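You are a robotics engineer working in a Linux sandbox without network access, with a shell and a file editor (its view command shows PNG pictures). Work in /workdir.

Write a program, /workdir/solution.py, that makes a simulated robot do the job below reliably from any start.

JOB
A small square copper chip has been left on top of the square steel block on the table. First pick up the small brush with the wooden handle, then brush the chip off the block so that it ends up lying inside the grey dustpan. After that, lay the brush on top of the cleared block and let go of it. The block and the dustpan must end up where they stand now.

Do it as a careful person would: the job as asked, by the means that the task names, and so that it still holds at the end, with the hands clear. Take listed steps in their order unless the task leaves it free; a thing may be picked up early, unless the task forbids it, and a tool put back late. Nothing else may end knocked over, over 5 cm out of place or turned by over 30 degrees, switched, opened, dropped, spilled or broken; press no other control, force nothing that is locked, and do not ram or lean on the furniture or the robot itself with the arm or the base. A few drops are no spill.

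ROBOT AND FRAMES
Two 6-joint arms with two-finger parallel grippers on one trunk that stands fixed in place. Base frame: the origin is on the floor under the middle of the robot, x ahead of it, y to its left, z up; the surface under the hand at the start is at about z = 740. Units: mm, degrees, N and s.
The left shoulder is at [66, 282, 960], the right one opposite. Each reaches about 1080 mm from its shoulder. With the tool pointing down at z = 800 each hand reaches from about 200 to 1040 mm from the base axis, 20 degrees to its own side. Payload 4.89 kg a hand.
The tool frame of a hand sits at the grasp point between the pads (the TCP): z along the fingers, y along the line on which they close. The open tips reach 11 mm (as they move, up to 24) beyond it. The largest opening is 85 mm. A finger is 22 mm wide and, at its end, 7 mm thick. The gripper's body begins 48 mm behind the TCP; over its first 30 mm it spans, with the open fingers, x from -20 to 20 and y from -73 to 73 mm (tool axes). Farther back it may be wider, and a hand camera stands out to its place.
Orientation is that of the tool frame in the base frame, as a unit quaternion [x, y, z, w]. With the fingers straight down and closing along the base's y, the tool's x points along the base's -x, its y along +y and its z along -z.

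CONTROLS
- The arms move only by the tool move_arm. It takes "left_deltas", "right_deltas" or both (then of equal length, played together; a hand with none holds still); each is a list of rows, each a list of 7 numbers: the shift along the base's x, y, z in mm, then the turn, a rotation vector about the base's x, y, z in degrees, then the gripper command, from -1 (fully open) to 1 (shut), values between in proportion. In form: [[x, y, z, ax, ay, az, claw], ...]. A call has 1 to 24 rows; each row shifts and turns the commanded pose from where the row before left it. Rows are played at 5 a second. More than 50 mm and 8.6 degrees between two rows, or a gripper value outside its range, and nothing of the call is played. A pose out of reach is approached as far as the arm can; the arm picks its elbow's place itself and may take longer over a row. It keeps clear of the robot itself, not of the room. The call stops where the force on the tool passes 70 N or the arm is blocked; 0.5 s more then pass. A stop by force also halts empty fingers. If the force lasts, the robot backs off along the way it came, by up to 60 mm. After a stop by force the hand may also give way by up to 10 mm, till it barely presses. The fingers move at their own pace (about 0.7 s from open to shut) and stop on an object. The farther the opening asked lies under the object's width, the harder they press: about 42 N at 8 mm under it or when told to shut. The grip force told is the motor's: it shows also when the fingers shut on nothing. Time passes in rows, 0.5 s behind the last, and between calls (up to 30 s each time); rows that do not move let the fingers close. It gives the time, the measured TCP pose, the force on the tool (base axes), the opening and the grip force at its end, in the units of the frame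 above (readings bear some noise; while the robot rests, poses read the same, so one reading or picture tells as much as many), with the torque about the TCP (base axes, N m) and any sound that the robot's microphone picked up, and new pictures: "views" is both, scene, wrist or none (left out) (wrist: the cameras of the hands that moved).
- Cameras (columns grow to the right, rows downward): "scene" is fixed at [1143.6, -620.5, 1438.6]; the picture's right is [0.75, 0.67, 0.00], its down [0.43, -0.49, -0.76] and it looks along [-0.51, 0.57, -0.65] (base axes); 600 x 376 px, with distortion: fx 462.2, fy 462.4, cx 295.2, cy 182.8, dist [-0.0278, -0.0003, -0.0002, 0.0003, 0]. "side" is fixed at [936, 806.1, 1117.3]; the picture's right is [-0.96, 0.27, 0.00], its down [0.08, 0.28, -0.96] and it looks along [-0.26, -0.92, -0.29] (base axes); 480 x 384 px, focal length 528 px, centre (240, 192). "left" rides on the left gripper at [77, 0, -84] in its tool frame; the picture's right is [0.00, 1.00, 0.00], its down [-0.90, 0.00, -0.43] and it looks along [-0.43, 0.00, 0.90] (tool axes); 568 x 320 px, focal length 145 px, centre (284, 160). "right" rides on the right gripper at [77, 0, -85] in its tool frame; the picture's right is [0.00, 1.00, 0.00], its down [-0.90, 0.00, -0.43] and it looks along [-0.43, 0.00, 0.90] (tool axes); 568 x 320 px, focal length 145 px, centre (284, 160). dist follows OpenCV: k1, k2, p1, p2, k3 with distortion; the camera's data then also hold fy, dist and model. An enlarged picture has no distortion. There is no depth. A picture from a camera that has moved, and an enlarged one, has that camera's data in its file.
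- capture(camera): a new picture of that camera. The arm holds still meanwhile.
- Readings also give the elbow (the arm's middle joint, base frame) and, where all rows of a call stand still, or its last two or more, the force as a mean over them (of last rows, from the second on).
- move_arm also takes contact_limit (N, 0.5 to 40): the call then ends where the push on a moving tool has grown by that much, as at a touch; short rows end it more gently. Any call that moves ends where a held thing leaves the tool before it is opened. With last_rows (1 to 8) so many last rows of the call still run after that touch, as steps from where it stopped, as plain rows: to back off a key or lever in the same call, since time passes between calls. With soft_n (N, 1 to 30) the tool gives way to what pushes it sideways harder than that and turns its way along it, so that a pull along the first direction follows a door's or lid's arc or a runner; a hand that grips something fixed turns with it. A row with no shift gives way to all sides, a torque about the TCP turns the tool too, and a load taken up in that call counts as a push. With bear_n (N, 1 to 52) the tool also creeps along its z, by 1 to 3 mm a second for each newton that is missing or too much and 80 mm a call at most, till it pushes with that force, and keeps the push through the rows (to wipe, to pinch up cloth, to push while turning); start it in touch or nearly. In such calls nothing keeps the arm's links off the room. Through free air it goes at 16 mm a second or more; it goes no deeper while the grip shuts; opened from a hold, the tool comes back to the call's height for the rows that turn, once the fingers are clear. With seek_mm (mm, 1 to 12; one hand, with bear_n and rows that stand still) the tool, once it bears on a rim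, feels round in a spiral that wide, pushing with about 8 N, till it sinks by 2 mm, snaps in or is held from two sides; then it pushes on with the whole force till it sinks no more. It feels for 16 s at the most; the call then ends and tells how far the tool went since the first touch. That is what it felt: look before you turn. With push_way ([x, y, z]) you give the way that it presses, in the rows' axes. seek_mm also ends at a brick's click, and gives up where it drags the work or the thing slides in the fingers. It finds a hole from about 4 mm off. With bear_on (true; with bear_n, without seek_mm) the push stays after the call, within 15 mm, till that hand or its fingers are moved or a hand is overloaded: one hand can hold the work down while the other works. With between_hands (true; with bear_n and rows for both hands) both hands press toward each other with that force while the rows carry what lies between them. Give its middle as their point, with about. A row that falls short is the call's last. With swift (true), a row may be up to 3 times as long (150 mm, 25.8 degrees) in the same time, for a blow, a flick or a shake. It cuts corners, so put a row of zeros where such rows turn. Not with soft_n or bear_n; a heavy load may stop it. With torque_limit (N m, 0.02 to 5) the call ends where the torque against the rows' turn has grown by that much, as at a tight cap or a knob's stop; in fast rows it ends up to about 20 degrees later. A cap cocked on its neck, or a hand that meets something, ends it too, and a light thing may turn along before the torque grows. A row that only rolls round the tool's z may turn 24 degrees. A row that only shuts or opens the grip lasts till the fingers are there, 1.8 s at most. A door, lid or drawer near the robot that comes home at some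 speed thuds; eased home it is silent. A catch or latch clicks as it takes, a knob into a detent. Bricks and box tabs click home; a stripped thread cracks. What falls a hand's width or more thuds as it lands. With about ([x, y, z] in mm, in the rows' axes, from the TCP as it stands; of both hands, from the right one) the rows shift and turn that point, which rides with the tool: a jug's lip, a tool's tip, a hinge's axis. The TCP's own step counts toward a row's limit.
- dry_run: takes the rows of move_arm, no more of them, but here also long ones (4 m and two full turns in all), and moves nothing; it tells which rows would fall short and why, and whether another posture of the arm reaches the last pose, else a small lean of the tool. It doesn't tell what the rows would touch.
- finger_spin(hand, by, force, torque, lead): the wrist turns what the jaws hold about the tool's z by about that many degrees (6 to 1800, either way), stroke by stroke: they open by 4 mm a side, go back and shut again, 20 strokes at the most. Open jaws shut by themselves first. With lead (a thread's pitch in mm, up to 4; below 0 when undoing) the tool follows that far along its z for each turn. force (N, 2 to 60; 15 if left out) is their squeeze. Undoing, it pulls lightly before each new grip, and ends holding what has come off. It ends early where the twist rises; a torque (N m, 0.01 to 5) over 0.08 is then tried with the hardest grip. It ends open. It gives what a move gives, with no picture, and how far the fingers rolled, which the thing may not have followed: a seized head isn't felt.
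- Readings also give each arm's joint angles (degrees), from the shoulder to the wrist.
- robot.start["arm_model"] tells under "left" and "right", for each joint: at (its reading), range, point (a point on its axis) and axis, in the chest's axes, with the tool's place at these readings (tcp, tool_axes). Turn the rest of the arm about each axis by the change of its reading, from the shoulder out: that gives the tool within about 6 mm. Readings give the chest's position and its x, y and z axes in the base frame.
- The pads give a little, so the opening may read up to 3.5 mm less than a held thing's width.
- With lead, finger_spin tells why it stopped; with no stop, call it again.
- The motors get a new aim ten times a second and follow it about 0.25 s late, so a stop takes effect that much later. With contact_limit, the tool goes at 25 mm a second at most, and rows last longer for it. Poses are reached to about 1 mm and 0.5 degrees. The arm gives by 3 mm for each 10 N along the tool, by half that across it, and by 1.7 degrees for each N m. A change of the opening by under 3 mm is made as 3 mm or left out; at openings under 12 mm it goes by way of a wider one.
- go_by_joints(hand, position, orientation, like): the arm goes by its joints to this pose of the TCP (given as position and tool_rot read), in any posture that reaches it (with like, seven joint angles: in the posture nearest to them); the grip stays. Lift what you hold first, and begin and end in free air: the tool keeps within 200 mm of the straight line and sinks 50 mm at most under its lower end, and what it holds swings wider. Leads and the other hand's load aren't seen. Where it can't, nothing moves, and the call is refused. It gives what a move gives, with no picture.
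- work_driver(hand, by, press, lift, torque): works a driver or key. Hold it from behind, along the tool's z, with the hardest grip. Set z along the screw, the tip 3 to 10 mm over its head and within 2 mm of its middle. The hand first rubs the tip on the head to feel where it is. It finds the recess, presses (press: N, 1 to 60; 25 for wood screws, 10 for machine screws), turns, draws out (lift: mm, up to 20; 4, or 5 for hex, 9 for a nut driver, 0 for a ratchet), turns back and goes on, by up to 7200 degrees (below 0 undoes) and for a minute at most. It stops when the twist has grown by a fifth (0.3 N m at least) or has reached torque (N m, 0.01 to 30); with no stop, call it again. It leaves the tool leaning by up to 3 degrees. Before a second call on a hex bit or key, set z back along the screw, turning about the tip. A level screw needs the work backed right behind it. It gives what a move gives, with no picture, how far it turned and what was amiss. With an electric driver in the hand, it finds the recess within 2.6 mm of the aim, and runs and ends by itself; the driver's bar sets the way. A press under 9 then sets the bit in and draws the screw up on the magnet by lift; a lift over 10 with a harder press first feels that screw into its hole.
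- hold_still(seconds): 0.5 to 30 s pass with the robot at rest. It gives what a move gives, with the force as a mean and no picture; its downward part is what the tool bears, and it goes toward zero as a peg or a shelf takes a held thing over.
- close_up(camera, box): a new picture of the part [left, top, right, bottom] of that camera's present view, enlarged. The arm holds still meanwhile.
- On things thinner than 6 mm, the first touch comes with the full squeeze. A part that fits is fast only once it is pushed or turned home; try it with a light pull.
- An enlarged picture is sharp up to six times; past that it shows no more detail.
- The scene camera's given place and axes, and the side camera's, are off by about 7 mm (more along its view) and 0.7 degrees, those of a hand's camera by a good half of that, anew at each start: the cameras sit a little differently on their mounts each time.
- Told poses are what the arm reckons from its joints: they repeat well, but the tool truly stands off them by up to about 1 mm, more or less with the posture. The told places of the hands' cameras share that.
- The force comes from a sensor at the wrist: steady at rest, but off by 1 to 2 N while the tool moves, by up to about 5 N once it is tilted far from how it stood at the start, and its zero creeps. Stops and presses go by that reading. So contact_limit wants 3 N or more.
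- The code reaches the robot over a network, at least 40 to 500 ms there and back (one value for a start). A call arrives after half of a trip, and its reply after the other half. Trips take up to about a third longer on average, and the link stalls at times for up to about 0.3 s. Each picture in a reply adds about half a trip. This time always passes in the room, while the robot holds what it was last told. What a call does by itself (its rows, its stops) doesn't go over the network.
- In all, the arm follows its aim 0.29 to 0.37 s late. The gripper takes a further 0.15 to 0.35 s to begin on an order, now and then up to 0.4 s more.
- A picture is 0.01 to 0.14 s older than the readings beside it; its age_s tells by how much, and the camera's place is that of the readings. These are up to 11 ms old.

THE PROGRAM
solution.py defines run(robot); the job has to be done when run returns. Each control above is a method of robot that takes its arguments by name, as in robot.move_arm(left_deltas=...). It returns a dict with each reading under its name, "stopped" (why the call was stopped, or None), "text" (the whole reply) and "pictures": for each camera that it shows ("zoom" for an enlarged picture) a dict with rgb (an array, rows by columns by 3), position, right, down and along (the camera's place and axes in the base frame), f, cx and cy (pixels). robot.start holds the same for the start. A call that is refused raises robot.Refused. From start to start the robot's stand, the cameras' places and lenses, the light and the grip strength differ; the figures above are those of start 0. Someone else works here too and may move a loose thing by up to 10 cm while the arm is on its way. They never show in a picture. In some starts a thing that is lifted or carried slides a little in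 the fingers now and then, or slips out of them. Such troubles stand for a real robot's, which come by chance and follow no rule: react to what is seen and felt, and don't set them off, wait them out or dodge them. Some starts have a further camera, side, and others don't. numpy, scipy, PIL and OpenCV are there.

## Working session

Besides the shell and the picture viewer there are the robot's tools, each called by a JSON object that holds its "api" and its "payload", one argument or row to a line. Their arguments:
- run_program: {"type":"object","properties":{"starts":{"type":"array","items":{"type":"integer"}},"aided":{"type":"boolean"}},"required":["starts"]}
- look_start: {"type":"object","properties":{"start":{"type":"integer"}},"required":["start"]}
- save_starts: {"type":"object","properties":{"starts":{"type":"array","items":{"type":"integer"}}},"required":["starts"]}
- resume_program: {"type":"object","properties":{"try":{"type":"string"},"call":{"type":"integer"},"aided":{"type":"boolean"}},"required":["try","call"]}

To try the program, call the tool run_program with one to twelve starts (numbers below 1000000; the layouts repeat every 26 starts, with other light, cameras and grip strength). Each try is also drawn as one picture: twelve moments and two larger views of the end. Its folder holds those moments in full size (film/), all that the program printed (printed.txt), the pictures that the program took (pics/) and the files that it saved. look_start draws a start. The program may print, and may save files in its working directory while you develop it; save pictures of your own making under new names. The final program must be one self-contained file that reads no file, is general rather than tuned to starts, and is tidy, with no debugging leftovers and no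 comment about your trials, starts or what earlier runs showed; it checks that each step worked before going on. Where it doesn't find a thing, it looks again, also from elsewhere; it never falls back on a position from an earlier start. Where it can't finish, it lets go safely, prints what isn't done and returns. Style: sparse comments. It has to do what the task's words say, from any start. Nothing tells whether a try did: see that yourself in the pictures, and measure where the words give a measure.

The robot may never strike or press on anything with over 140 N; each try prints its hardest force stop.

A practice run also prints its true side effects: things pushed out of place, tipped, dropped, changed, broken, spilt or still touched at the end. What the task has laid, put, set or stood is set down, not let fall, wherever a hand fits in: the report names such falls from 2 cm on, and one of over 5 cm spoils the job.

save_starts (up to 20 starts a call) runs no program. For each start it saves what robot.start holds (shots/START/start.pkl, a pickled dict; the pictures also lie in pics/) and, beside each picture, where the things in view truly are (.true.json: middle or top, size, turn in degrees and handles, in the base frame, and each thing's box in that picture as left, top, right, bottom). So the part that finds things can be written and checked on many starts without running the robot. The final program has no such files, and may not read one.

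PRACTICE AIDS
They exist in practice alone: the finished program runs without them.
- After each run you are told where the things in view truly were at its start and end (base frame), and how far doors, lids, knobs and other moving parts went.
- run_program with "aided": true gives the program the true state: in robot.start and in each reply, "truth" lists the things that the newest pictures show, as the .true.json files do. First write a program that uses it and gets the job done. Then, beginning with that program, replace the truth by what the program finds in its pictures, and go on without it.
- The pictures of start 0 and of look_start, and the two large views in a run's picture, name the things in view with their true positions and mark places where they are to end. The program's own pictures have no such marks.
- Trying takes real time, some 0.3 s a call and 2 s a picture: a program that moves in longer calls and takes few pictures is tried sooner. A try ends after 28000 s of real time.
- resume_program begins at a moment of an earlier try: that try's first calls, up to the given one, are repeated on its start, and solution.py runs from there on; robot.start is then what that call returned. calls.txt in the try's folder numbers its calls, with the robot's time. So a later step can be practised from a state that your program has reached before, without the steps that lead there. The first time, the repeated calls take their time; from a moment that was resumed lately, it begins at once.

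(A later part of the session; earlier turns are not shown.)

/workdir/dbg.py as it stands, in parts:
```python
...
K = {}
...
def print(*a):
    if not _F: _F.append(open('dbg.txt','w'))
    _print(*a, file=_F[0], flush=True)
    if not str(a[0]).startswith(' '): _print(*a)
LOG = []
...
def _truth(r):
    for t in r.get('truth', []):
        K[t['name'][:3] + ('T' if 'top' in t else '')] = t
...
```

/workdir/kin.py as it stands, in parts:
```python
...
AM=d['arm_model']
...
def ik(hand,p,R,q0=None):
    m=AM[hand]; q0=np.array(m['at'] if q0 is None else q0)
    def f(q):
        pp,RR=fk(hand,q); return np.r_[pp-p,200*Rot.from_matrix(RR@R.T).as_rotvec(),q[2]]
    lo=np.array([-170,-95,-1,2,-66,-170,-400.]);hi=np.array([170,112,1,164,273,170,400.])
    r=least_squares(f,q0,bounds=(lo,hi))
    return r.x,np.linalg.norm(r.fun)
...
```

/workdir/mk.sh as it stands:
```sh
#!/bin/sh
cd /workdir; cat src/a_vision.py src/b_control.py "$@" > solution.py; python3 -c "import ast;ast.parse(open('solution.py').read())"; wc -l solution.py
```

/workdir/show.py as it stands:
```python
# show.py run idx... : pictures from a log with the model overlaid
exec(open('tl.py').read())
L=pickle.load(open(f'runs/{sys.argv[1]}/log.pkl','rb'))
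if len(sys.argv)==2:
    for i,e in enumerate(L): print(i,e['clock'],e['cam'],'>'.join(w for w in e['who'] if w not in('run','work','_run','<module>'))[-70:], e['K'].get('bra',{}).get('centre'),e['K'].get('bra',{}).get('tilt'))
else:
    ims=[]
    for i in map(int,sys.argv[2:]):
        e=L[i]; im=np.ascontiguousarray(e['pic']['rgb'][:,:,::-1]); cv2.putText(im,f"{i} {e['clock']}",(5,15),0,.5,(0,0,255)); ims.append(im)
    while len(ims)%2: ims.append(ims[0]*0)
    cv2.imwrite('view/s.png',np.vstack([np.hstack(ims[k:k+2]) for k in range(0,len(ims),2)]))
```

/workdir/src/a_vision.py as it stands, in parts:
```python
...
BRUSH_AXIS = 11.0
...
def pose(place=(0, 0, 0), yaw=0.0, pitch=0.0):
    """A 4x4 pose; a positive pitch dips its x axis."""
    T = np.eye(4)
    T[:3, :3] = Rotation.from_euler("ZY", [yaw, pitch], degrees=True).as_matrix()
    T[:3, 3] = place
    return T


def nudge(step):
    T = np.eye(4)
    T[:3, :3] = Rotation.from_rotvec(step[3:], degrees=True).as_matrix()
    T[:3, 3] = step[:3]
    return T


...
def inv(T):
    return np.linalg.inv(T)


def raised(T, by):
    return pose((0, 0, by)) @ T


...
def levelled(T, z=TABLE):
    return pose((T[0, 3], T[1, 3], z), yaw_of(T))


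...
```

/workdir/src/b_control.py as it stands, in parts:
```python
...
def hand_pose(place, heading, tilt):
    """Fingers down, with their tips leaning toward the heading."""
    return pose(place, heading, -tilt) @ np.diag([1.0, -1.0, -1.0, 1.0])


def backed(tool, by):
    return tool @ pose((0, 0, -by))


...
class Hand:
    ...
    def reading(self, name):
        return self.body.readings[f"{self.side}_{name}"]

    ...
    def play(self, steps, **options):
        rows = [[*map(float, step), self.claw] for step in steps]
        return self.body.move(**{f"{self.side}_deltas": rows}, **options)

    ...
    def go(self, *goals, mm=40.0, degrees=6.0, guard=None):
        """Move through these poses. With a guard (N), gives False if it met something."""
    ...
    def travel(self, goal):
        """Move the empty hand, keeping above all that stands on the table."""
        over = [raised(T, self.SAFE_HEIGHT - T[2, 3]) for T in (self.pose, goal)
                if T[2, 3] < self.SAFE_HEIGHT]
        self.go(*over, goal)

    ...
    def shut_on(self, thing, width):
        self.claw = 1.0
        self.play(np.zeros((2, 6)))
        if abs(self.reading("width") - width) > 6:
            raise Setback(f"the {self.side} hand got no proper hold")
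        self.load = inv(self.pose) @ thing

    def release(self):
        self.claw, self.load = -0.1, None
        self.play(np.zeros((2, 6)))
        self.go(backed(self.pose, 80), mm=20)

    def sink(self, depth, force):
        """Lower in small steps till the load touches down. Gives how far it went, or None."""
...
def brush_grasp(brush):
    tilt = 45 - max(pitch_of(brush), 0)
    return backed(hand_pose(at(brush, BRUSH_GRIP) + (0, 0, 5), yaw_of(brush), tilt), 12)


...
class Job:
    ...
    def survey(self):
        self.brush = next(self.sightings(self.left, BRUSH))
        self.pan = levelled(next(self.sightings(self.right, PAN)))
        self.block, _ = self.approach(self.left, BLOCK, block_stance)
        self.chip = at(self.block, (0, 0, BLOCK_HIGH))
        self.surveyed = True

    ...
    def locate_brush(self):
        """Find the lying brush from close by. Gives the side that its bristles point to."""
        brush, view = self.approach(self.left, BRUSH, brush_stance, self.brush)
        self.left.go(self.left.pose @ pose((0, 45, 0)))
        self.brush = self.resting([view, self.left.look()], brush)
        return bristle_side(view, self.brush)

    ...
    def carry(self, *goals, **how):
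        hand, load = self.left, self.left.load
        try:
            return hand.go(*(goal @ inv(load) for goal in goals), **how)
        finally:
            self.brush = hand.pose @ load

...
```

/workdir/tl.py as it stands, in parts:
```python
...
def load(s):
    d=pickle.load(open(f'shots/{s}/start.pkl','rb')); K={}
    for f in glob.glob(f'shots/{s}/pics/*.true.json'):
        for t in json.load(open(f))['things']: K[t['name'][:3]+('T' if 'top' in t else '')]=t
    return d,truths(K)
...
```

```bash
cd /workdir && ls runs/018_start0 runs/018_start0/film | head -40; cut -c1-200 runs/018_start18/dbg.txt | grep -v "low share" | head -40; python3 show.py 018_start18 | head -30
```

```text
runs/018_start0:
calls.txt
dbg.txt
film
film.png
log.pkl
pics
printed.txt
solution.py

runs/018_start0/film:
00_0s.png
01_39s.png
02_99s.png
03_167s.png
04_269s.png
05_344s.png
06_435s.png
07_518s.png
08_664s.png
09_747s.png
10_811s.png
11_864s.png
     7.1 survey        brush [ 4.5 15.3 -8.3] p-0/0 | block [0.5 0.4] y0.2 | pan [ 1.9 10.3  0. ] lip 740.0/740.0 | chip [0.5 0.4 0.5] true in -106,100 z773
    13.6 locate_brush 0 brush [0.7 2.4 0.3] p-0/0 | block [0.5 0.4] y0.2 | pan [ 1.9 10.3  0. ] lip 740.0/740.0 | chip [0.5 0.4 0.5] true in -106,100 z773
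    22.7 grasp_brush   brush [ 0.7  2.4 -0.7] p-0/0 | block [0.5 0.4] y0.2 | pan [ 1.9 10.3  0. ] lip 740.0/740.0 | chip [0.5 0.4 0.5] true in -106,100 z773
INJECT drop with roll 59
Trying again: injected.
    37.4 locate_brush 0 brush [ 0.9 -1.4  0.3] p0/0 | block [0.5 0.4] y0.2 | pan [ 1.9 10.3  0. ] lip 740.0/740.0 | chip [0.5 0.4 0.5] true in -106,100 z773
    45.6 grasp_brush   brush [-0.1 -1.4 -0.7] p0/1 | block [0.5 0.4] y0.2 | pan [ 1.9 10.3  0. ] lip 740.0/740.0 | chip [0.5 0.4 0.5] true in -106,100 z773
   STOP 47.3 stopped in row 4 (left hand): the held thing left the tool; the commanded pose is now the measured one
Trying again: the left hand lost its hold.
    60.8 locate_brush 0 brush [0.9 3.2 0.3] p-0/0 | block [0.5 0.4] y0.2 | pan [ 1.9 10.3  0. ] lip 740.0/740.0 | chip [0.5 0.4 0.5] true in -106,100 z773
    69.4 grasp_brush   brush [-0.1  3.2 -0.7] p-0/0 | block [0.5 0.4] y0.2 | pan [ 1.9 10.3  0. ] lip 740.0/740.0 | chip [0.5 0.4 0.5] true in -106,100 z773
   STOP 71.4 stopped in row 5 (left hand): the held thing left the tool; the commanded pose is now the measured one
Trying again: the left hand lost its hold.
    83.8 locate_brush -1 brush [1.6 2.9 1.3] p0/90 | block [0.5 0.4] y0.2 | pan [ 1.9 10.3  0. ] lip 740.0/740.0 | chip [0.5 0.4 0.5] true in -106,100 z773
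     sink 0.0:0.00/0.0/0.00 -1.8:-0.05/-0.1/0.04 -3.0:0.14/0.1/-0.03 -4.9:0.06/0.0/0.02 -5.7:0.20/0.2/0.02 -7.9:0.55/0.7/0.07 -8.0:2.76/3.2/0.09 -8.0:6.76/7.3/0.06 grip 18.2
   104.5 roll_brush    brush [15.9 -0.4  1.3] p0/90 | block [0.5 0.4] y0.2 | pan [ 1.9 10.3  0. ] lip 740.0/740.0 | chip [0.5 0.4 0.5] true in -106,100 z773
   113.0 locate_brush -1 brush [2.3 3.  1.3] p0/90 | block [0.5 0.4] y0.2 | pan [ 1.9 10.3  0. ] lip 740.0/740.0 | chip [0.5 0.4 0.5] true in -106,100 z773
     sink 0.0:0.00/0.0/0.00 -0.9:0.00/-0.1/-0.04 -3.1:0.19/0.2/-0.06 -4.1:0.37/0.4/-0.03 -6.2:0.34/0.2/0.03 -7.0:0.31/0.4/-0.01 -7.4:3.40/3.5/0.06 grip 18.1
   132.5 roll_brush    brush [11.8  0.3  1.3] p0/90 | block [0.5 0.4] y0.2 | pan [ 1.9 10.3  0. ] lip 740.0/740.0 | chip [0.5 0.4 0.5] true in -106,100 z773
   140.9 locate_brush -1 brush [1.9 3.2 1.3] p0/90 | block [0.5 0.4] y0.2 | pan [ 1.9 10.3  0. ] lip 740.0/740.0 | chip [0.5 0.4 0.5] true in -106,100 z773
     sink 0.0:0.00/0.0/0.00 -1.8:-0.03/0.4/0.06 -2.9:0.13/0.3/0.06 -4.5:0.05/0.1/0.01 -5.2:0.13/0.3/0.02 -7.6:0.16/0.4/-0.05 -7.6:2.25/2.9/-0.06 -7.7:6.79/7.1/-0.01 grip 17.6
   161.7 roll_brush    brush [17.2 -0.6  1.3] p0/90 | block [0.5 0.4] y0.2 | pan [ 1.9 10.3  0. ] lip 740.0/740.0 | chip [0.5 0.4 0.5] true in -106,100 z773
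   173.2 locate_brush -1 brush [1.6 3.2 1.3] p0/90 | block [0.5 0.4] y0.2 | pan [ 1.9 10.3  0. ] lip 740.0/740.0 | chip [0.5 0.4 0.5] true in -106,100 z773
     sink 0.0:0.00/0.0/0.00 -1.2:-0.10/0.2/-0.01 -3.0:-0.14/-0.4/0.04 -4.2:-0.22/-0.4/0.04 -6.1:0.16/0.0/-0.01 -7.3:0.25/0.2/0.02 -7.8:3.06/3.2/0.05 grip 18.9
   192.5 roll_brush    brush [12.3 -0.   1.3] p0/90 | block [0.5 0.4] y0.2 | pan [ 1.9 10.3  0. ] lip 740.0/740.0 | chip [0.5 0.4 0.5] true in -106,100 z773
   200.8 locate_brush -1 brush [1.4 3.9 1.3] p0/90 | block [0.5 0.4] y0.2 | pan [ 1.9 10.3  0. ] lip 740.0/740.0 | chip [0.5 0.4 0.5] true in -106,100 z773
     sink 0.0:0.00/0.0/0.00 -1.0:0.00/0.2/-0.05 -3.0:0.30/0.7/-0.04 -4.2:0.30/0.4/-0.04 -6.1:0.51/0.8/-0.13 -7.4:0.49/0.6/-0.01 -7.9:3.69/3.4/-0.13 grip 18.2
   220.0 roll_brush    brush [14.  -0.7  1.3] p0/90 | block [0.5 0.4] y0.2 | pan [ 1.9 10.3  0. ] lip 740.0/740.0 | chip [0.5 0.4 0.5] true in -106,100 z773
   228.3 locate_brush -1 brush [1.4 3.9 1.3] p0/90 | block [0.5 0.4] y0.2 | pan [ 1.9 10.3  0. ] lip 740.0/740.0 | chip [0.5 0.4 0.5] true in -106,100 z773
     sink 0.0:0.00/0.0/0.00 -2.0:-0.03/0.0/0.02 -2.9:-0.01/-0.2/0.06 -5.0:-0.03/0.1/-0.06 -6.0:0.03/0.4/-0.02 -7.8:0.41/0.0/-0.10 -7.8:2.35/2.9/-0.10 -7.8:7.26/7.5/-0.06 grip 17.5
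   249.2 roll_brush    brush [18.9 -1.1  1.3] p0/90 | block [0.5 0.4] y0.2 | pan [ 1.9 10.3  0. ] lip 740.0/740.0 | chip [0.5 0.4 0.5] true in -106,100 z773
   260.6 locate_brush -1 brush [2.4 3.2 1.3] p0/90 | block [0.5 0.4] y0.2 | pan [ 1.9 10.3  0. ] lip 740.0/740.0 | chip [0.5 0.4 0.5] true in -106,100 z773
     sink 0.0:0.00/0.0/0.00 -1.8:0.06/0.3/0.00 -2.8:0.19/0.2/0.05 -5.0:0.27/0.7/0.02 -5.9:0.43/0.3/0.08 -7.8:0.50/0.6/0.04 -7.8:2.79/2.9/0.05 -7.9:7.46/7.9/0.04 grip 18.3
   281.3 roll_brush    brush [13.6 -2.7  1.3] p0/90 | block [0.5 0.4] y0.2 | pan [ 1.9 10.3  0. ] lip 740.0/740.0 | chip [0.5 0.4 0.5] true in -106,100 z773
   289.7 locate_brush -1 brush [2.9 2.8 1.3] p0/90 | block [0.5 0.4] y0.2 | pan [ 1.9 10.3  0. ] lip 740.0/740.0 | chip [0.5 0.4 0.5] true in -106,100 z773
     sink 0.0:0.00/0.0/0.00 -1.1:0.03/-0.1/-0.05 -3.1:0.01/-0.1/0.05 -4.1:0.06/-0.4/-0.01 -6.0:0.15/-0.1/0.04 -7.1:-0.12/-0.3/0.00 -8.3:2.38/2.2/0.01 -8.3:4.98/4.4/-0.03 grip 18.0
   310.6 roll_brush    brush [16.  -4.3  1.3] p0/90 | block [0.5 0.4] y0.2 | pan [ 1.9 10.3  0. ] lip 740.0/740.0 | chip [0.5 0.4 0.5] true in -106,100 z773
Trying again: the brush does not lie right.
   321.8 locate_brush -1 brush [2.8 3.1 1.3] p0/90 | block [0.5 0.4] y0.2 | pan [ 1.9 10.3  0. ] lip 740.0/740.0 | chip [0.5 0.4 0.5] true in -106,100 z773
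   329.9 grasp_brush   brush [1.8 3.1 1.3] p0/90 | block [0.5 0.4] y0.2 | pan [ 1.9 10.3  0. ] lip 740.0/740.0 | chip [0.5 0.4 0.5] true in -106,100 z773
0 7.1 left survey>approach [780.0, 235.0, 750.0] 0
1 11.1 left sweep>tb>take_brush>locate_brush>approach [780.0, 235.0, 750.0] 0
2 13.6 left sweep>tb>take_brush>locate_brush [780.0, 235.0, 750.0] 0
3 16.5 left sweep>tb>take_brush>gb>grasp_brush [780.0, 235.0, 750.0] 0
4 20.0 left sweep>tb>take_brush>gb>grasp_brush [780.0, 235.0, 750.0] 0
5 22.7 left sweep>tb>take_brush>gb>grasp_brush [780.0, 235.0, 751.0] 0
6 35.0 left sweep>tb>take_brush>locate_brush>approach [783.0, 236.0, 750.0] 0
7 37.4 left sweep>tb>take_brush>locate_brush [783.0, 236.0, 750.0] 0
8 40.3 left sweep>tb>take_brush>gb>grasp_brush [783.0, 236.0, 750.0] 0
9 43.9 left sweep>tb>take_brush>gb>grasp_brush [783.0, 236.0, 750.0] 0
10 52.8 left sweep>tb>take_brush>locate_brush>approach [783.0, 235.0, 750.0] 0
11 55.5 left sweep>tb>take_brush>locate_brush>approach [783.0, 235.0, 750.0] 0
12 58.3 left sweep>tb>take_brush>locate_brush>approach [783.0, 235.0, 750.0] 0
13 60.8 left sweep>tb>take_brush>locate_brush [783.0, 235.0, 750.0] 0
14 63.7 left sweep>tb>take_brush>gb>grasp_brush [783.0, 235.0, 750.0] 0
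15 67.4 left sweep>tb>take_brush>gb>grasp_brush [783.0, 235.0, 750.0] 0
16 78.3 left sweep>tb>take_brush>locate_brush>approach [802.0, 240.0, 749.0] 90
17 81.4 left sweep>tb>take_brush>locate_brush>approach [802.0, 240.0, 749.0] 90
18 83.8 left sweep>tb>take_brush>locate_brush [802.0, 240.0, 749.0] 90
19 110.5 left sweep>tb>take_brush>locate_brush>approach [774.0, 247.0, 749.0] 90
20 113.0 left sweep>tb>take_brush>locate_brush [774.0, 247.0, 749.0] 90
21 138.5 left sweep>tb>take_brush>locate_brush>approach [751.0, 254.0, 749.0] 90
22 140.9 left sweep>tb>take_brush>locate_brush [751.0, 254.0, 749.0] 90
23 167.7 left sweep>tb>take_brush>locate_brush>approach [722.0, 261.0, 749.0] 90
24 170.8 left sweep>tb>take_brush>locate_brush>approach [722.0, 261.0, 749.0] 90
25 173.2 left sweep>tb>take_brush>locate_brush [722.0, 261.0, 749.0] 90
26 198.4 left sweep>tb>take_brush>locate_brush>approach [698.0, 269.0, 749.0] 90
27 200.8 left sweep>tb>take_brush>locate_brush [698.0, 269.0, 749.0] 90
28 226.0 left sweep>tb>take_brush>locate_brush>approach [672.0, 278.0, 749.0] 90
29 228.3 left sweep>tb>take_brush>locate_brush [672.0, 278.0, 749.0] 90
```

View /workdir/start0/pics/000_scene.png

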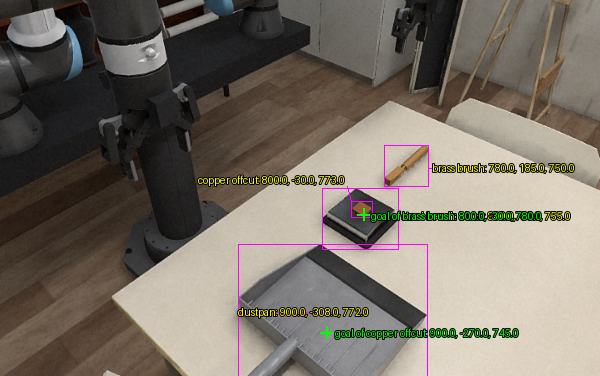

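```bash
cd /workdir && cat > x3.py <<'EOF'

def rolled(T, a):
    return T @ pose((0, 0, BRUSH_AXIS)) @ nudge([0, 0, 0, a, 0, 0]) @ pose((0, 0, -BRUSH_AXIS))
def tilt(job):
    _truth(job.body.robot.capture(camera='scene')); b = K['bra']; return b['tilt'], b['centre'], b['yaw']
def run(robot):
    _truth(robot.start)
    job = Job(robot); h = job.left
    job.survey()
    try:
      for k, (pre, rel, pitch, deep) in enumerate([(15, 58, 0, 5), (15, 58, 4, 5), (15, 58, 4, 2), (15, 58, 8, 2), (15, 58, 0, 2), (15, 58, 8, 5), (15, 58, 4, 5), (15, 58, 4, 2)]):
        try:
            side = job.locate_brush()
            if job.brush_home is None: job.brush_home = levelled(job.brush)
            s = -side if side else (1 if k % 2 else -1)
            t0 = tilt(job)
            B = job.brush
            g = backed(rolled(B, -s * pre) @ hand_pose((-35, 0, 11), 0, 15), 22 - deep + 2)
            h.claw = 0.35
            h.travel(backed(g, 45)); free = h.go(g, mm=5, guard=5)
            h.shut_on(B, 18); w = h.reading('width')
            h.go(raised(h.pose, 15)); t1 = tilt(job)
            goal = rolled(job.brush_home @ pose((0, 0, 0), 0, pitch), s * (pre + rel))
            job.carry(raised(goal, 25))
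            sunk = h.sink(30, 3); t2 = tilt(job)
            h.go(raised(h.pose, 4)); h.claw, h.load = 0.42, None
            h.play(np.zeros((3, 6))); t3 = tilt(job)
            h.go(backed(h.pose, 50), mm=10); h.claw = -0.1
            h.go(raised(h.pose, 80)); t4 = tilt(job)
            job.brush = job.brush_home
            print('EXP', (pre, rel, pitch, deep), 'side', side, s, 'free', free, 'w', w, 'sunk', sunk, 'tilts', [t[0] for t in (t0, t1, t2, t3, t4)], 'z', [t[1][2] for t in (t0, t1, t2, t3, t4)], t4[1:])
        except Setback as e:
            print('EXP setback', e); h.release()
    finally: pickle.dump(LOG, open('log.pkl', 'wb'))
EOF
./mk.sh dbg.py x3.py; python3 - <<'EOF'
exec(open('/workdir/src/a_vision.py').read())
exec(open('/workdir/src/b_control.py').read())
np.set_printoptions(precision=2,suppress=True)
print(hand_pose((0,0,0),0,15))
EOF
```

```text
1147 solution.py
[[ 0.97  0.    0.26  0.  ]
 [ 0.   -1.    0.    0.  ]
 [ 0.26  0.   -0.97  0.  ]
 [ 0.    0.    0.    1.  ]]
```

{"api": "run_program", "payload": {
  "starts": [0],
  "aided": true
}}

```text
start 0: the program crashed; ended at 31 s after 22 calls; force stops 0; side effects: brass brush was let fall 2 cm into its place; picture: runs/019_start0/film.png
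truly, at the start (base frame, mm): brass brush middle [780.0, 185.0, 750.0], turned -180.0 degrees; copper offcut middle [800.0, -30.0, 773.0], turned 90.0 degrees; dustpan top [900.0, -270.0, 745.0], turned 90.0 degrees; steel bench block middle [800.0, -30.0, 755.0], turned 90.0 degrees; dustpan middle [900.0, -308.0, 772.0], turned 90.0 degrees
truly, at the end (base frame, mm): brass brush middle [759.0, 190.0, 750.0], turned -171.0 degrees; copper offcut middle [800.0, -30.0, 773.0], turned 90.0 degrees; dustpan top [900.0, -270.0, 745.0], turned 90.0 degrees; steel bench block middle [800.0, -30.0, 755.0], turned 90.0 degrees; plastic chair middle [940.0, 236.0, 403.0], turned -1.0 degrees; dustpan middle [900.0, -308.0, 772.0], turned 90.0 degrees
EXP setback the left hand fell short
Traceback (most recent call last):
  File "solution.py", line 1137, in run
    job.carry(raised(goal, 25))
    ~~~~~~~~~^^^^^^^^^^^^^^^^^^
  File "solution.py", line 784, in carry
    return hand.go(*(goal @ inv(load) for goal in goals), **how)
           ~~~~~~~^^^^^^^^^^^^^^^^^^^^^^^^^^^^^^^^^^^^^^^^^^^^^^
  File "solution.py", line 536, in go
    raise Blocked(f"the {self.side} hand fell short")
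<run_path>.Blocked: the left hand fell short

During handling of the above exception, another exception occurred:

Traceback (most recent call last):
  File "solution.py", line 1146, in run
    print('EXP setback', e); h.release()
                             ~~~~~~~~~^^
  File "solution.py", line 561, in release
    self.go(backed(self.pose, 80), mm=20)
    ~~~~~~~^^^^^^^^^^^^^^^^^^^^^^^^^^^^^^
  File "solution.py", line 536, in go
    raise Blocked(f"the {self.side} hand fell short")
<run_path>.Blocked: the left hand fell short
```

```bash
cd /workdir && tail -8 runs/019_start0/calls.txt | cut -c1-400; cat kin.py | head -60; python3 - <<'EOF'
import pickle,glob
s=pickle.load(open(sorted(glob.glob('/workdir/shots/*/start.pkl'))[0],'rb'))
for h in ('left','right'):
    m=s['arm_model'][h]
    print(h,{k:v for k,v in m.items() if k!='joints'} if isinstance(m,dict) else '')
    for j in m.get('joints',[]): print('  ',j)
EOF
```

```text
15 19.5 s move_arm
16 22.6 s move_arm
17 24.1 s move_arm
18 24.9 s move_arm
19 25.0 s capture
20 27.9 s move_arm
21 29.6 s move_arm
22 30.5 s move_arm
import pickle,numpy as np
from scipy.spatial.transform import Rotation as Rot
from scipy.optimize import least_squares
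d=pickle.load(open('/workdir/shots/0/start.pkl','rb'))
AM=d['arm_model']
def fk(hand,q):
    m=AM[hand]; R=np.eye(3); t=np.zeros(3)
    for i in range(7):
        if i==2: continue
        a=np.array(m['axis'][i]); p=np.array(m['point'][i])
        Ri=Rot.from_rotvec(a/np.linalg.norm(a)*np.radians(q[i]-m['at'][i])).as_matrix()
        t=t+R@(p-Ri@p); R=R@Ri
    return R@np.array(m['tcp'])+t+[0,0,960.2], R@np.array(m['tool_axes']).T
def ik(hand,p,R,q0=None):
    m=AM[hand]; q0=np.array(m['at'] if q0 is None else q0)
    def f(q):
        pp,RR=fk(hand,q); return np.r_[pp-p,200*Rot.from_matrix(RR@R.T).as_rotvec(),q[2]]
    lo=np.array([-170,-95,-1,2,-66,-170,-400.]);hi=np.array([170,112,1,164,273,170,400.])
    r=least_squares(f,q0,bounds=(lo,hi))
    return r.x,np.linalg.norm(r.fun)
def frame(beta,tilt):
    b,t=np.radians([beta,tilt]); h=np.array([np.cos(b),np.sin(b),0]); up=np.array([0,0,1.])
    z=h*np.sin(t)-up*np.cos(t); x=h*np.cos(t)+up*np.sin(t)
    return np.c_[x,np.cross(z,x),z]
if __name__=='__main__':
    for hand,p,b,t in [('left',[780,220,765],-90,35),('left',[780,320,765],-90,35),('left',[780,420,765],-90,35),('left',[880,220,765],-90,35),('left',[880,320,765],-90,35),
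        ('left',[880,-110,800],-90,0),('left',[880,-110,800],-90,15),('left',[880,-110,800],-90,25),('left',[880,-110,800],-90,35),
        ('left',[830,-120,800],-65,0),('left',[830,-120,800],-65,15),('left',[830,-120,800],-65,25),('left',[830,-140,800],-55,20),
        ('left',[810,-200,780],0,20),('left',[810,-200,780],0,30),('left',[850,-200,780],0,35),
        ('right',[900,-426,789],90,0),('right',[900,-326,789],90,0),('right',[780,320,760],90,45),('right',[780,220,760],90,35)]:
        q0=np.array(AM[hand]['at']); q0[6]=100 if b<-30 else -150
        q,e=ik(hand,np.array(p,float),frame(b,t),q0)
        print(hand,p,b,t,np.round(q),round(e,1))
left {'at': [-2.29, 18.93, 0.0, 91.95, 110.89, 89.97, -2.27], 'range': [[-170.0, 170.0], [-95.0, 112.0], [0.0, 0.0], [2.0, 164.0], [-66.0, 273.0], [-170.0, 170.0], [-175.0, 175.0]], 'point': [[60.0, 420.0, 0.0], [65.5, 282.1, 0.0], [65.5, 282.1, 0.0], [198.1, 418.5, 402.0], [564.0, 433.2, 262.3], [569.1, 306.3, 262.3], [669.1, 310.2, 162.3]], 'axis': [[0.0, 0.0, -1.0], [-0.04, 0.9992, 0.0], [0.0, 0.0, 0.0], [-0.04, 0.9992, 0.0], [0.04, -0.9992, 0.0], [0.9992, 0.04, 0.0002], [-0.0002, 0.0006, 1.0]], 'slides': [False, False, False, False, False, False, False], 'tcp': [669.1, 310.1, 20.3], 'tool_axes': [[-1.0, -0.0004, -0.0002], [-0.0004, 1.0, -0.0006], [0.0002, -0.0006, -1.0]]}
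right {'at': [-7.64, 13.48, 0.0, 92.41, 105.97, 90.15, -7.74], 'range': [[-170.0, 170.0], [-95.0, 112.0], [0.0, 0.0], [2.0, 164.0], [-66.0, 273.0], [-170.0, 170.0], [-175.0, 175.0]], 'point': [[60.0, -420.0, 0.0], [78.4, -283.2, 0.0], [78.4, -283.2, 0.0], [159.1, -426.2, 413.3], [532.8, -476.4, 306.0], [549.7, -350.5, 306.0], [648.9, -364.1, 206.1]], 'axis': [[0.0, 0.0, 1.0], [0.133, 0.9911, 0.0], [0.0, 0.0, 0.0], [0.133, 0.9911, 0.0], [-0.133, -0.9911, 0.0], [-0.9911, 0.133, -0.0014], [0.001, -0.0028, -1.0]], 'slides': [False, False, False, False, False, False, False], 'tcp': [649.0, -364.5, 64.1], 'tool_axes': [[-1.0, -0.0016, -0.001], [-0.0016, 1.0, -0.0028], [0.001, -0.0028, -1.0]]}
```

View /workdir/runs/019_start0/film.png

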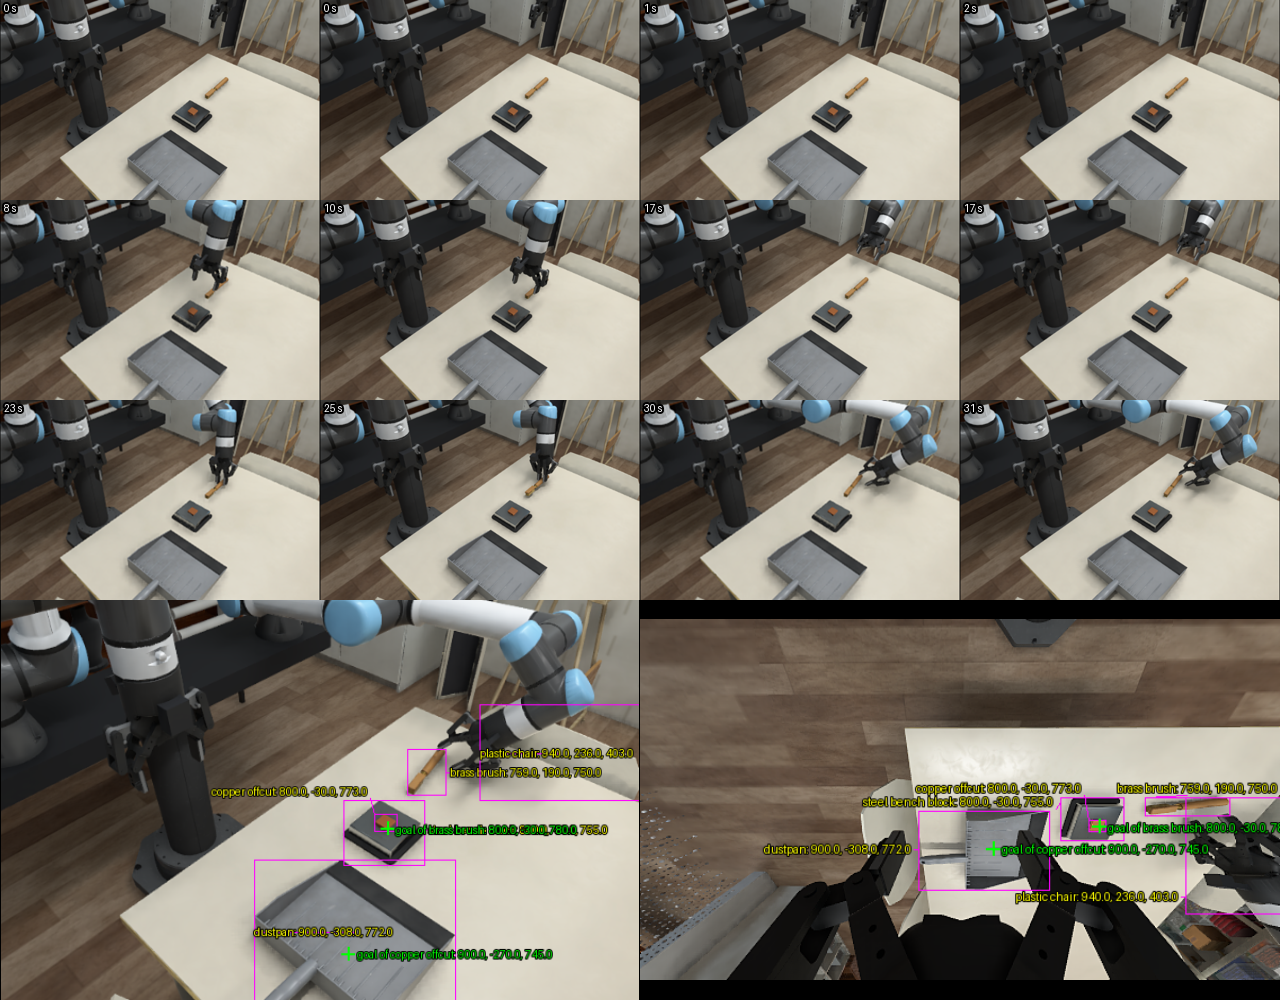

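```bash
cd /workdir && sed -i 's/s = -side if side else (1 if k % 2 else -1)/s = 1/' x3.py && ./mk.sh dbg.py x3.py
```

```text
1147 solution.py
```

{"api": "run_program", "payload": {
  "starts": [0],
  "aided": true
}}

```text
start 0: the program ran to its end; ended at 365 s after 264 calls; force stops 0; side effects: none; picture: runs/020_start0/film.png
truly, at the start (base frame, mm): brass brush middle [780.0, 185.0, 750.0], turned -180.0 degrees; copper offcut middle [800.0, -30.0, 773.0], turned 90.0 degrees; dustpan top [900.0, -270.0, 745.0], turned 90.0 degrees; steel bench block middle [800.0, -30.0, 755.0], turned 90.0 degrees; dustpan middle [900.0, -308.0, 772.0], turned 90.0 degrees
truly, at the end (base frame, mm): brass brush middle [794.0, 185.0, 749.0], turned 176.0 degrees; copper offcut middle [800.0, -30.0, 773.0], turned 90.0 degrees; dustpan top [900.0, -270.0, 745.0], turned 90.0 degrees; steel bench block middle [800.0, -30.0, 755.0], turned 90.0 degrees; dustpan middle [900.0, -308.0, 772.0], turned 90.0 degrees; plastic chair middle [940.0, 236.0, 403.0], turned -1.0 degrees
EXP (15, 58, 0, 5) side 0 1 free True w 18.1 sunk 18.300000000000068 tilts [0, 15, 58, 0, 0] z [750.0, 767.0, 758.0, 750.0, 750.0] ([795.0, 185.0, 750.0], 178.0)
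EXP (15, 58, 4, 5) side 0 1 free True w 18.1 sunk 20.0 tilts [0, 16, 58, 0, 0] z [750.0, 766.0, 757.0, 750.0, 750.0] ([799.0, 185.0, 750.0], 178.0)
EXP (15, 58, 4, 2) side 0 1 free True w 18.1 sunk 18.5 tilts [0, 15, 58, 0, 0] z [750.0, 766.0, 757.0, 750.0, 750.0] ([796.0, 186.0, 750.0], 179.0)
EXP setback the left hand got no proper hold
EXP (15, 58, 0, 2) side 0 1 free True w 18.1 sunk 20.200000000000045 tilts [0, 16, 58, 0, 0] z [750.0, 767.0, 756.0, 750.0, 750.0] ([794.0, 186.0, 750.0], 179.0)
EXP (15, 58, 8, 5) side 0 1 free True w 18.1 sunk 12.799999999999955 tilts [0, 15, 58, 90, 90] z [750.0, 767.0, 762.0, 749.0, 749.0] ([814.0, 184.0, 749.0], 175.0)
EXP (15, 58, 4, 5) side -1 1 free True w 21.1 sunk 18.0 tilts [90, 105, 31, 90, 90] z [749.0, 763.0, 757.0, 749.0, 749.0] ([794.0, 186.0, 749.0], 174.0)
EXP (15, 58, 4, 2) side -1 1 free True w 21.8 sunk 20.199999999999932 tilts [90, 97, 26, 90, 90] z [749.0, 763.0, 755.0, 749.0, 749.0] ([794.0, 185.0, 749.0], 176.0)
```

```bash
cd /workdir && cat > t17.py <<'EOF'
exec(open('src/a_vision.py').read()); exec(open('src/b_control.py').read())
from kin import *
np.set_printoptions(precision=0,suppress=True,linewidth=200)
def rolled(T, a):
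    return T @ pose((0, 0, BRUSH_AXIS)) @ nudge([0, 0, 0, a, 0, 0]) @ pose((0, 0, -BRUSH_AXIS))
def follow(hand,Ts):
    q=np.array(AM[hand]['at'],float); q[6]=100 if hand=='left' else -100; worst=0; el=999
    for T in Ts:
        q,e=ik(hand,T[:3,3],T[:3,:3],q); worst=max(worst,e); el=min(el,q[3])
    return q,worst,el
for y0 in (-30,70):
  for x,dy in ((700,130),(720,180),(780,215)):
    for h in (-120,-90,-60):
      for side,a in ((-1,60),(-1,50),(1,30),(1,45)):
        R=pose((x,y0+dy,790),h); G=inv(R)@brush_grasp(R)
        ql,el,bl=follow('left',[rolled(R,-side*a*s)@G for s in (0,.5,1)]+[backed(rolled(R,-side*a)@G,80)])
        H=hand_pose((66,0,29),180,25)
        qr,er,br=follow('right',[rolled(R,side*(90-a)*s)@H for s in (0,.5,1)]+[backed(rolled(R,side*(90-a))@H,60)])
        print(y0,x,dy,h,side,a,'L',ql,round(el),'R',qr,round(er))
EOF
python3 t17.py
```

```text
-30 700 130 -120 -1 60 L [-15.  42.   0. 108. 139.  21.  11.] 0 R [  12.   42.    0.   81.  119.   52. -223.] 0
-30 700 130 -120 -1 50 L [-13.  39.  -0. 104. 132.  28.  18.] 0 R [  10.   46.   -0.   75.  107.   46. -227.] 0
-30 700 130 -120 1 30 L [ 1. 80.  0.  2. 36. 63. 62.] 4 R [  42.   52.   -0.  102.  209.  128. -233.] 0
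-30 700 130 -120 1 45 L [ 1. 82. -0.  2. 35. 64. 72.] 40 R [  38.   43.    0.  105.  193.  116. -223.] 0
-30 700 130 -90 -1 60 L [-12.  50.  -0. 126. 229.  35.  80.] 0 R [  13.   59.    0.   43.   79.   59. -256.] 0
-30 700 130 -90 -1 50 L [-11.  42.   0. 126. 210.  37.  78.] 0 R [  13.   72.   -0.   19.   57.   57. -258.] 0
-30 700 130 -90 1 30 L [-6. 48.  0. 68. 81. 48. 83.] 0 R [  25.   50.   -0.  113.  226.   87. -258.] 0
-30 700 130 -90 1 45 L [-6. 59. -0. 50. 61. 49. 84.] 0 R [  23.   41.   -0.  111.  202.   82. -254.] 0
-30 700 130 -60 -1 60 L [  9.  52.  -0. 131. 252.  81. 109.] 0 R [17. 79.  0.  2. 56. 69. 82.] 39
-30 700 130 -60 -1 50 L [  7.  45.   0. 133. 240.  76. 113.] 0 R [17. 80.  0.  2. 54. 68. 85.] 70
-30 700 130 -60 1 30 L [-10.  33.   0. 105. 129.  38. 118.] 0 R [ 10.  51.   0. 105. 209.  48.  77.] 0
-30 700 130 -60 1 45 L [-12.  39.   0.  95. 107.  34. 113.] 0 R [ 11.  43.   0. 102. 181.  53.  74.] 0
-30 720 180 -120 -1 60 L [-19.  42.  -0. 103. 124.  22.   0.] 0 R [  15.   47.   -0.   72.  118.   52. -218.] 0
-30 720 180 -120 -1 50 L [-17.  40.  -0.  99. 121.  29.  10.] 0 R [  13.   51.   -0.   66.  107.   45. -222.] 0
-30 720 180 -120 1 30 L [-3. 80.  0.  2. 37. 65. 60.] 13 R [  45.   56.   -0.   93.  202.  130. -231.] 0
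-30 720 180 -120 1 45 L [-2. 81. -0.  2. 36. 66. 70.] 49 R [  41.   47.   -0.   96.  186.  118. -221.] 0
-30 720 180 -90 -1 60 L [-17.  49.   0. 125. 220.  31.  73.] 0 R [  16.   68.   -0.   25.   72.   58. -253.] 0
-30 720 180 -90 -1 50 L [-17.  41.  -0. 125. 201.  34.  71.] 0 R [  15.   81.    0.    2.   54.   55. -254.] 14
-30 720 180 -90 1 30 L [-10.  51.  -0.  63.  76.  51.  79.] 0 R [  29.   53.   -0.  104.  220.   90. -256.] 0
-30 720 180 -90 1 45 L [-9. 63.  0. 43. 55. 52. 82.] 0 R [  27.   45.   -0.  103.  198.   85. -252.] 0
-30 720 180 -60 -1 60 L [  1.  52.   0. 132. 252.  73. 106.] 0 R [19. 79. -0.  2. 62. 66. 86.] 63
-30 720 180 -60 -1 50 L [ -1.  45.  -0. 133. 239.  69. 109.] 0 R [19. 80. -0.  2. 60. 65. 89.] 93
-30 720 180 -60 1 30 L [-15.  34.   0. 101. 121.  39. 111.] 0 R [ 14.  54.   0.  97. 206.  52.  80.] 0
-30 720 180 -60 1 45 L [-16.  41.   0.  90.  99.  36. 107.] 0 R [ 15.  47.  -0.  94. 180.  55.  78.] 0
-30 780 215 -120 -1 60 L [-20.  47.  -0.  90. 114.  23.  -2.] 0 R [  17.   57.   -0.   54.  110.   52. -217.] 0
-30 780 215 -120 -1 50 L [-19.  46.  -0.  86. 112.  29.   7.] 0 R [  15.   62.   -0.   46.   98.   45. -220.] 0
-30 780 215 -120 1 30 L [-6. 80. -0.  2. 44. 64. 61.] 48 R [  43.   61.    0.   79.  195.  129. -232.] 0
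-30 780 215 -120 1 45 L [-5. 81. -0.  2. 43. 64. 72.] 84 R [  40.   53.   -0.   82.  179.  117. -222.] 0
-30 780 215 -90 -1 60 L [-19.  50.   0. 116. 210.  30.  71.] 0 R [  17.   81.   -0.    2.   69.   56. -249.] 28
-30 780 215 -90 -1 50 L [-18.  44.   0. 115. 192.  33.  68.] 0 R [  16.   82.    0.    2.   65.   51. -247.] 53
-30 780 215 -90 1 30 L [-12.  61.  -0.  43.  65.  52.  77.] 0 R [  29.   57.   -0.   91.  211.   91. -256.] 0
-30 780 215 -90 1 45 L [-11.  83.  -0.   2.  34.  53.  81.] 4 R [  27.   50.   -0.   89.  190.   85. -251.] 0
-30 780 215 -60 -1 60 L [ -4.  52.   0. 125. 245.  68. 104.] 0 R [19. 80.  0.  2. 73. 63. 90.] 103
-30 780 215 -60 -1 50 L [ -6.  46.  -0. 126. 231.  65. 107.] 0 R [19. 81.  0.  2. 71. 61. 94.] 133
-30 780 215 -60 1 30 L [-16.  41.  -0.  88. 113.  40. 109.] 0 R [ 16.  59.  -0.  83. 198.  53.  81.] 2
-30 780 215 -60 1 45 L [-17.  48.  -0.  76.  90.  37. 105.] 0 R [ 17.  54.  -0.  79. 172.  56.  79.] 2
70 700 130 -120 -1 60 L [-24.  40.  -0. 104. 112.  24. -11.] 0 R [  20.   48.    0.   71.  122.   52. -213.] 0
70 700 130 -120 -1 50 L [-22.  38.  -0. 101. 112.  31.   0.] 0 R [  17.   52.   -0.   66.  111.   44. -217.] 0
70 700 130 -120 1 30 L [-6. 77. -0.  8. 37. 68. 57.] 0 R [  49.   58.   -0.   87.  196.  134. -227.] 0
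70 700 130 -120 1 45 L [-5. 81. -0.  2. 32. 70. 67.] 34 R [  45.   49.    0.   90.  181.  121. -217.] 0
70 700 130 -90 -1 60 L [-25.  46.  -0. 130. 213.  26.  62.] 0 R [  20.   70.   -0.   23.   73.   57. -249.] 0
70 700 130 -90 -1 50 L [-23.  38.  -0. 129. 193.  30.  59.] 0 R [  19.   81.    0.    2.   56.   53. -250.] 15
70 700 130 -90 1 30 L [-14.  49.   0.  67.  75.  53.  75.] 0 R [  34.   54.    0.  100.  217.   95. -254.] 0
70 700 130 -90 1 45 L [-13.  60.   0.  48.  56.  55.  79.] 0 R [  32.   46.   -0.   99.  196.   89. -248.] 0
70 700 130 -60 -1 60 L [ -8.  53.  -0. 137. 258.  65. 102.] 0 R [22. 80.  0.  2. 65. 64. 89.] 66
70 700 130 -60 -1 50 L [-10.  45.  -0. 139. 243.  62. 105.] 0 R [22. 80. -0.  2. 62. 62. 93.] 96
70 700 130 -60 1 30 L [-20.  32.   0. 103. 115.  41. 104.] 0 R [ 20.  55.  -0.  95. 207.  56.  84.] 0
70 700 130 -60 1 45 L [-20.  39.   0.  92.  94.  39. 101.] 0 R [ 20.  48.   0.  92. 181.  58.  82.] 0
70 720 180 -120 -1 60 L [-28.  42.   0.  97. 101.  26. -18.] 0 R [  22.   54.   -0.   60.  119.   52. -209.] 0
70 720 180 -120 -1 50 L [-26.  41.   0.  94. 103.  32.  -5.] 0 R [  20.   58.   -0.   55.  109.   44. -212.] 0
70 720 180 -120 1 30 L [-9. 80.  0.  2. 35. 70. 55.] 11 R [  51.   62.   -0.   75.  188.  135. -226.] 0
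70 720 180 -120 1 45 L [-8. 81.  0.  2. 34. 72. 66.] 46 R [  47.   54.    0.   79.  174.  122. -216.] 0
70 720 180 -90 -1 60 L [-29.  45.  -0. 127. 199.  24.  52.] 0 R [  22.   81.   -0.    2.   68.   55. -245.] 14
70 720 180 -90 -1 50 L [-28.  37.  -0. 126. 181.  29.  51.] 0 R [  21.   82.   -0.    2.   65.   50. -244.] 37
70 720 180 -90 1 30 L [-17.  52.  -0.  59.  70.  55.  72.] 0 R [  37.   57.   -0.   91.  211.   98. -252.] 0
70 720 180 -90 1 45 L [-16.  65.   0.  38.  50.  57.  76.] 0 R [  35.   50.    0.   90.  190.   91. -246.] 0
70 720 180 -60 -1 60 L [-16.  53.  -0. 136. 254.  57.  98.] 0 R [24. 80.  0.  2. 72. 61. 94.] 91
70 720 180 -60 -1 50 L [-17.  44.   0. 137. 238.  55. 100.] 0 R [23. 81. -0.  2. 70. 59. 97.] 120
70 720 180 -60 1 30 L [-23.  35.   0.  97. 108.  42.  99.] 0 R [ 23.  59.   0.  86. 203.  59.  86.] 0
70 720 180 -60 1 45 L [-24.  42.   0.  85.  87.  41.  97.] 0 R [ 24.  53.   0.  82. 178.  61.  85.] 0
70 780 215 -120 -1 60 L [-28.  49.  -0.  83.  94.  26. -18.] 0 R [  23.   66.   -0.   36.  107.   52. -209.] 0
70 780 215 -120 -1 50 L [-26.  47.  -0.  80.  95.  32.  -6.] 0 R [  21.   72.   -0.   26.   96.   44. -211.] 0
70 780 215 -120 1 30 L [-12.  80.  -0.   2.  42.  69.  57.] 50 R [  49.   69.    0.   60.  180.  133. -228.] 0
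70 780 215 -120 1 45 L [-11.  81.   0.   2.  41.  70.  67.] 85 R [  45.   61.    0.   64.  167.  121. -217.] 0
70 780 215 -90 -1 60 L [-30.  47.   0. 116. 191.  23.  52.] 0 R [  22.   82.   -0.    2.   81.   52. -238.] 54
70 780 215 -90 -1 50 L [-28.  41.  -0. 115. 173.  28.  50.] 0 R [  21.   83.   -0.    2.   78.   47. -236.] 77
70 780 215 -90 1 30 L [-18.  64.   0.  37.  58.  56.  71.] 0 R [  36.   63.   -0.   76.  202.   97. -253.] 0
70 780 215 -90 1 45 L [-18.  82.  -0.   2.  33.  57.  77.] 12 R [  34.   57.    0.   75.  182.   91. -247.] 0
70 780 215 -60 -1 60 L [-19.  52.  -0. 128. 244.  55.  97.] 0 R [24. 82.  0.  2. 83. 59. 99.] 132
70 780 215 -60 -1 50 L [-19.  45.  -0. 128. 229.  53.  98.] 0 R [ 23.  83.   0.   2.  81.  56. 103.] 161
70 780 215 -60 1 30 L [-24.  42.  -0.  83. 101.  42.  98.] 0 R [ 24.  65.  -0.  70. 194.  60.  86.] 36
70 780 215 -60 1 45 L [-24.  50.   0.  70.  79.  41.  96.] 0 R [ 24.  60.   0.  66. 169.  61.  85.] 36
```

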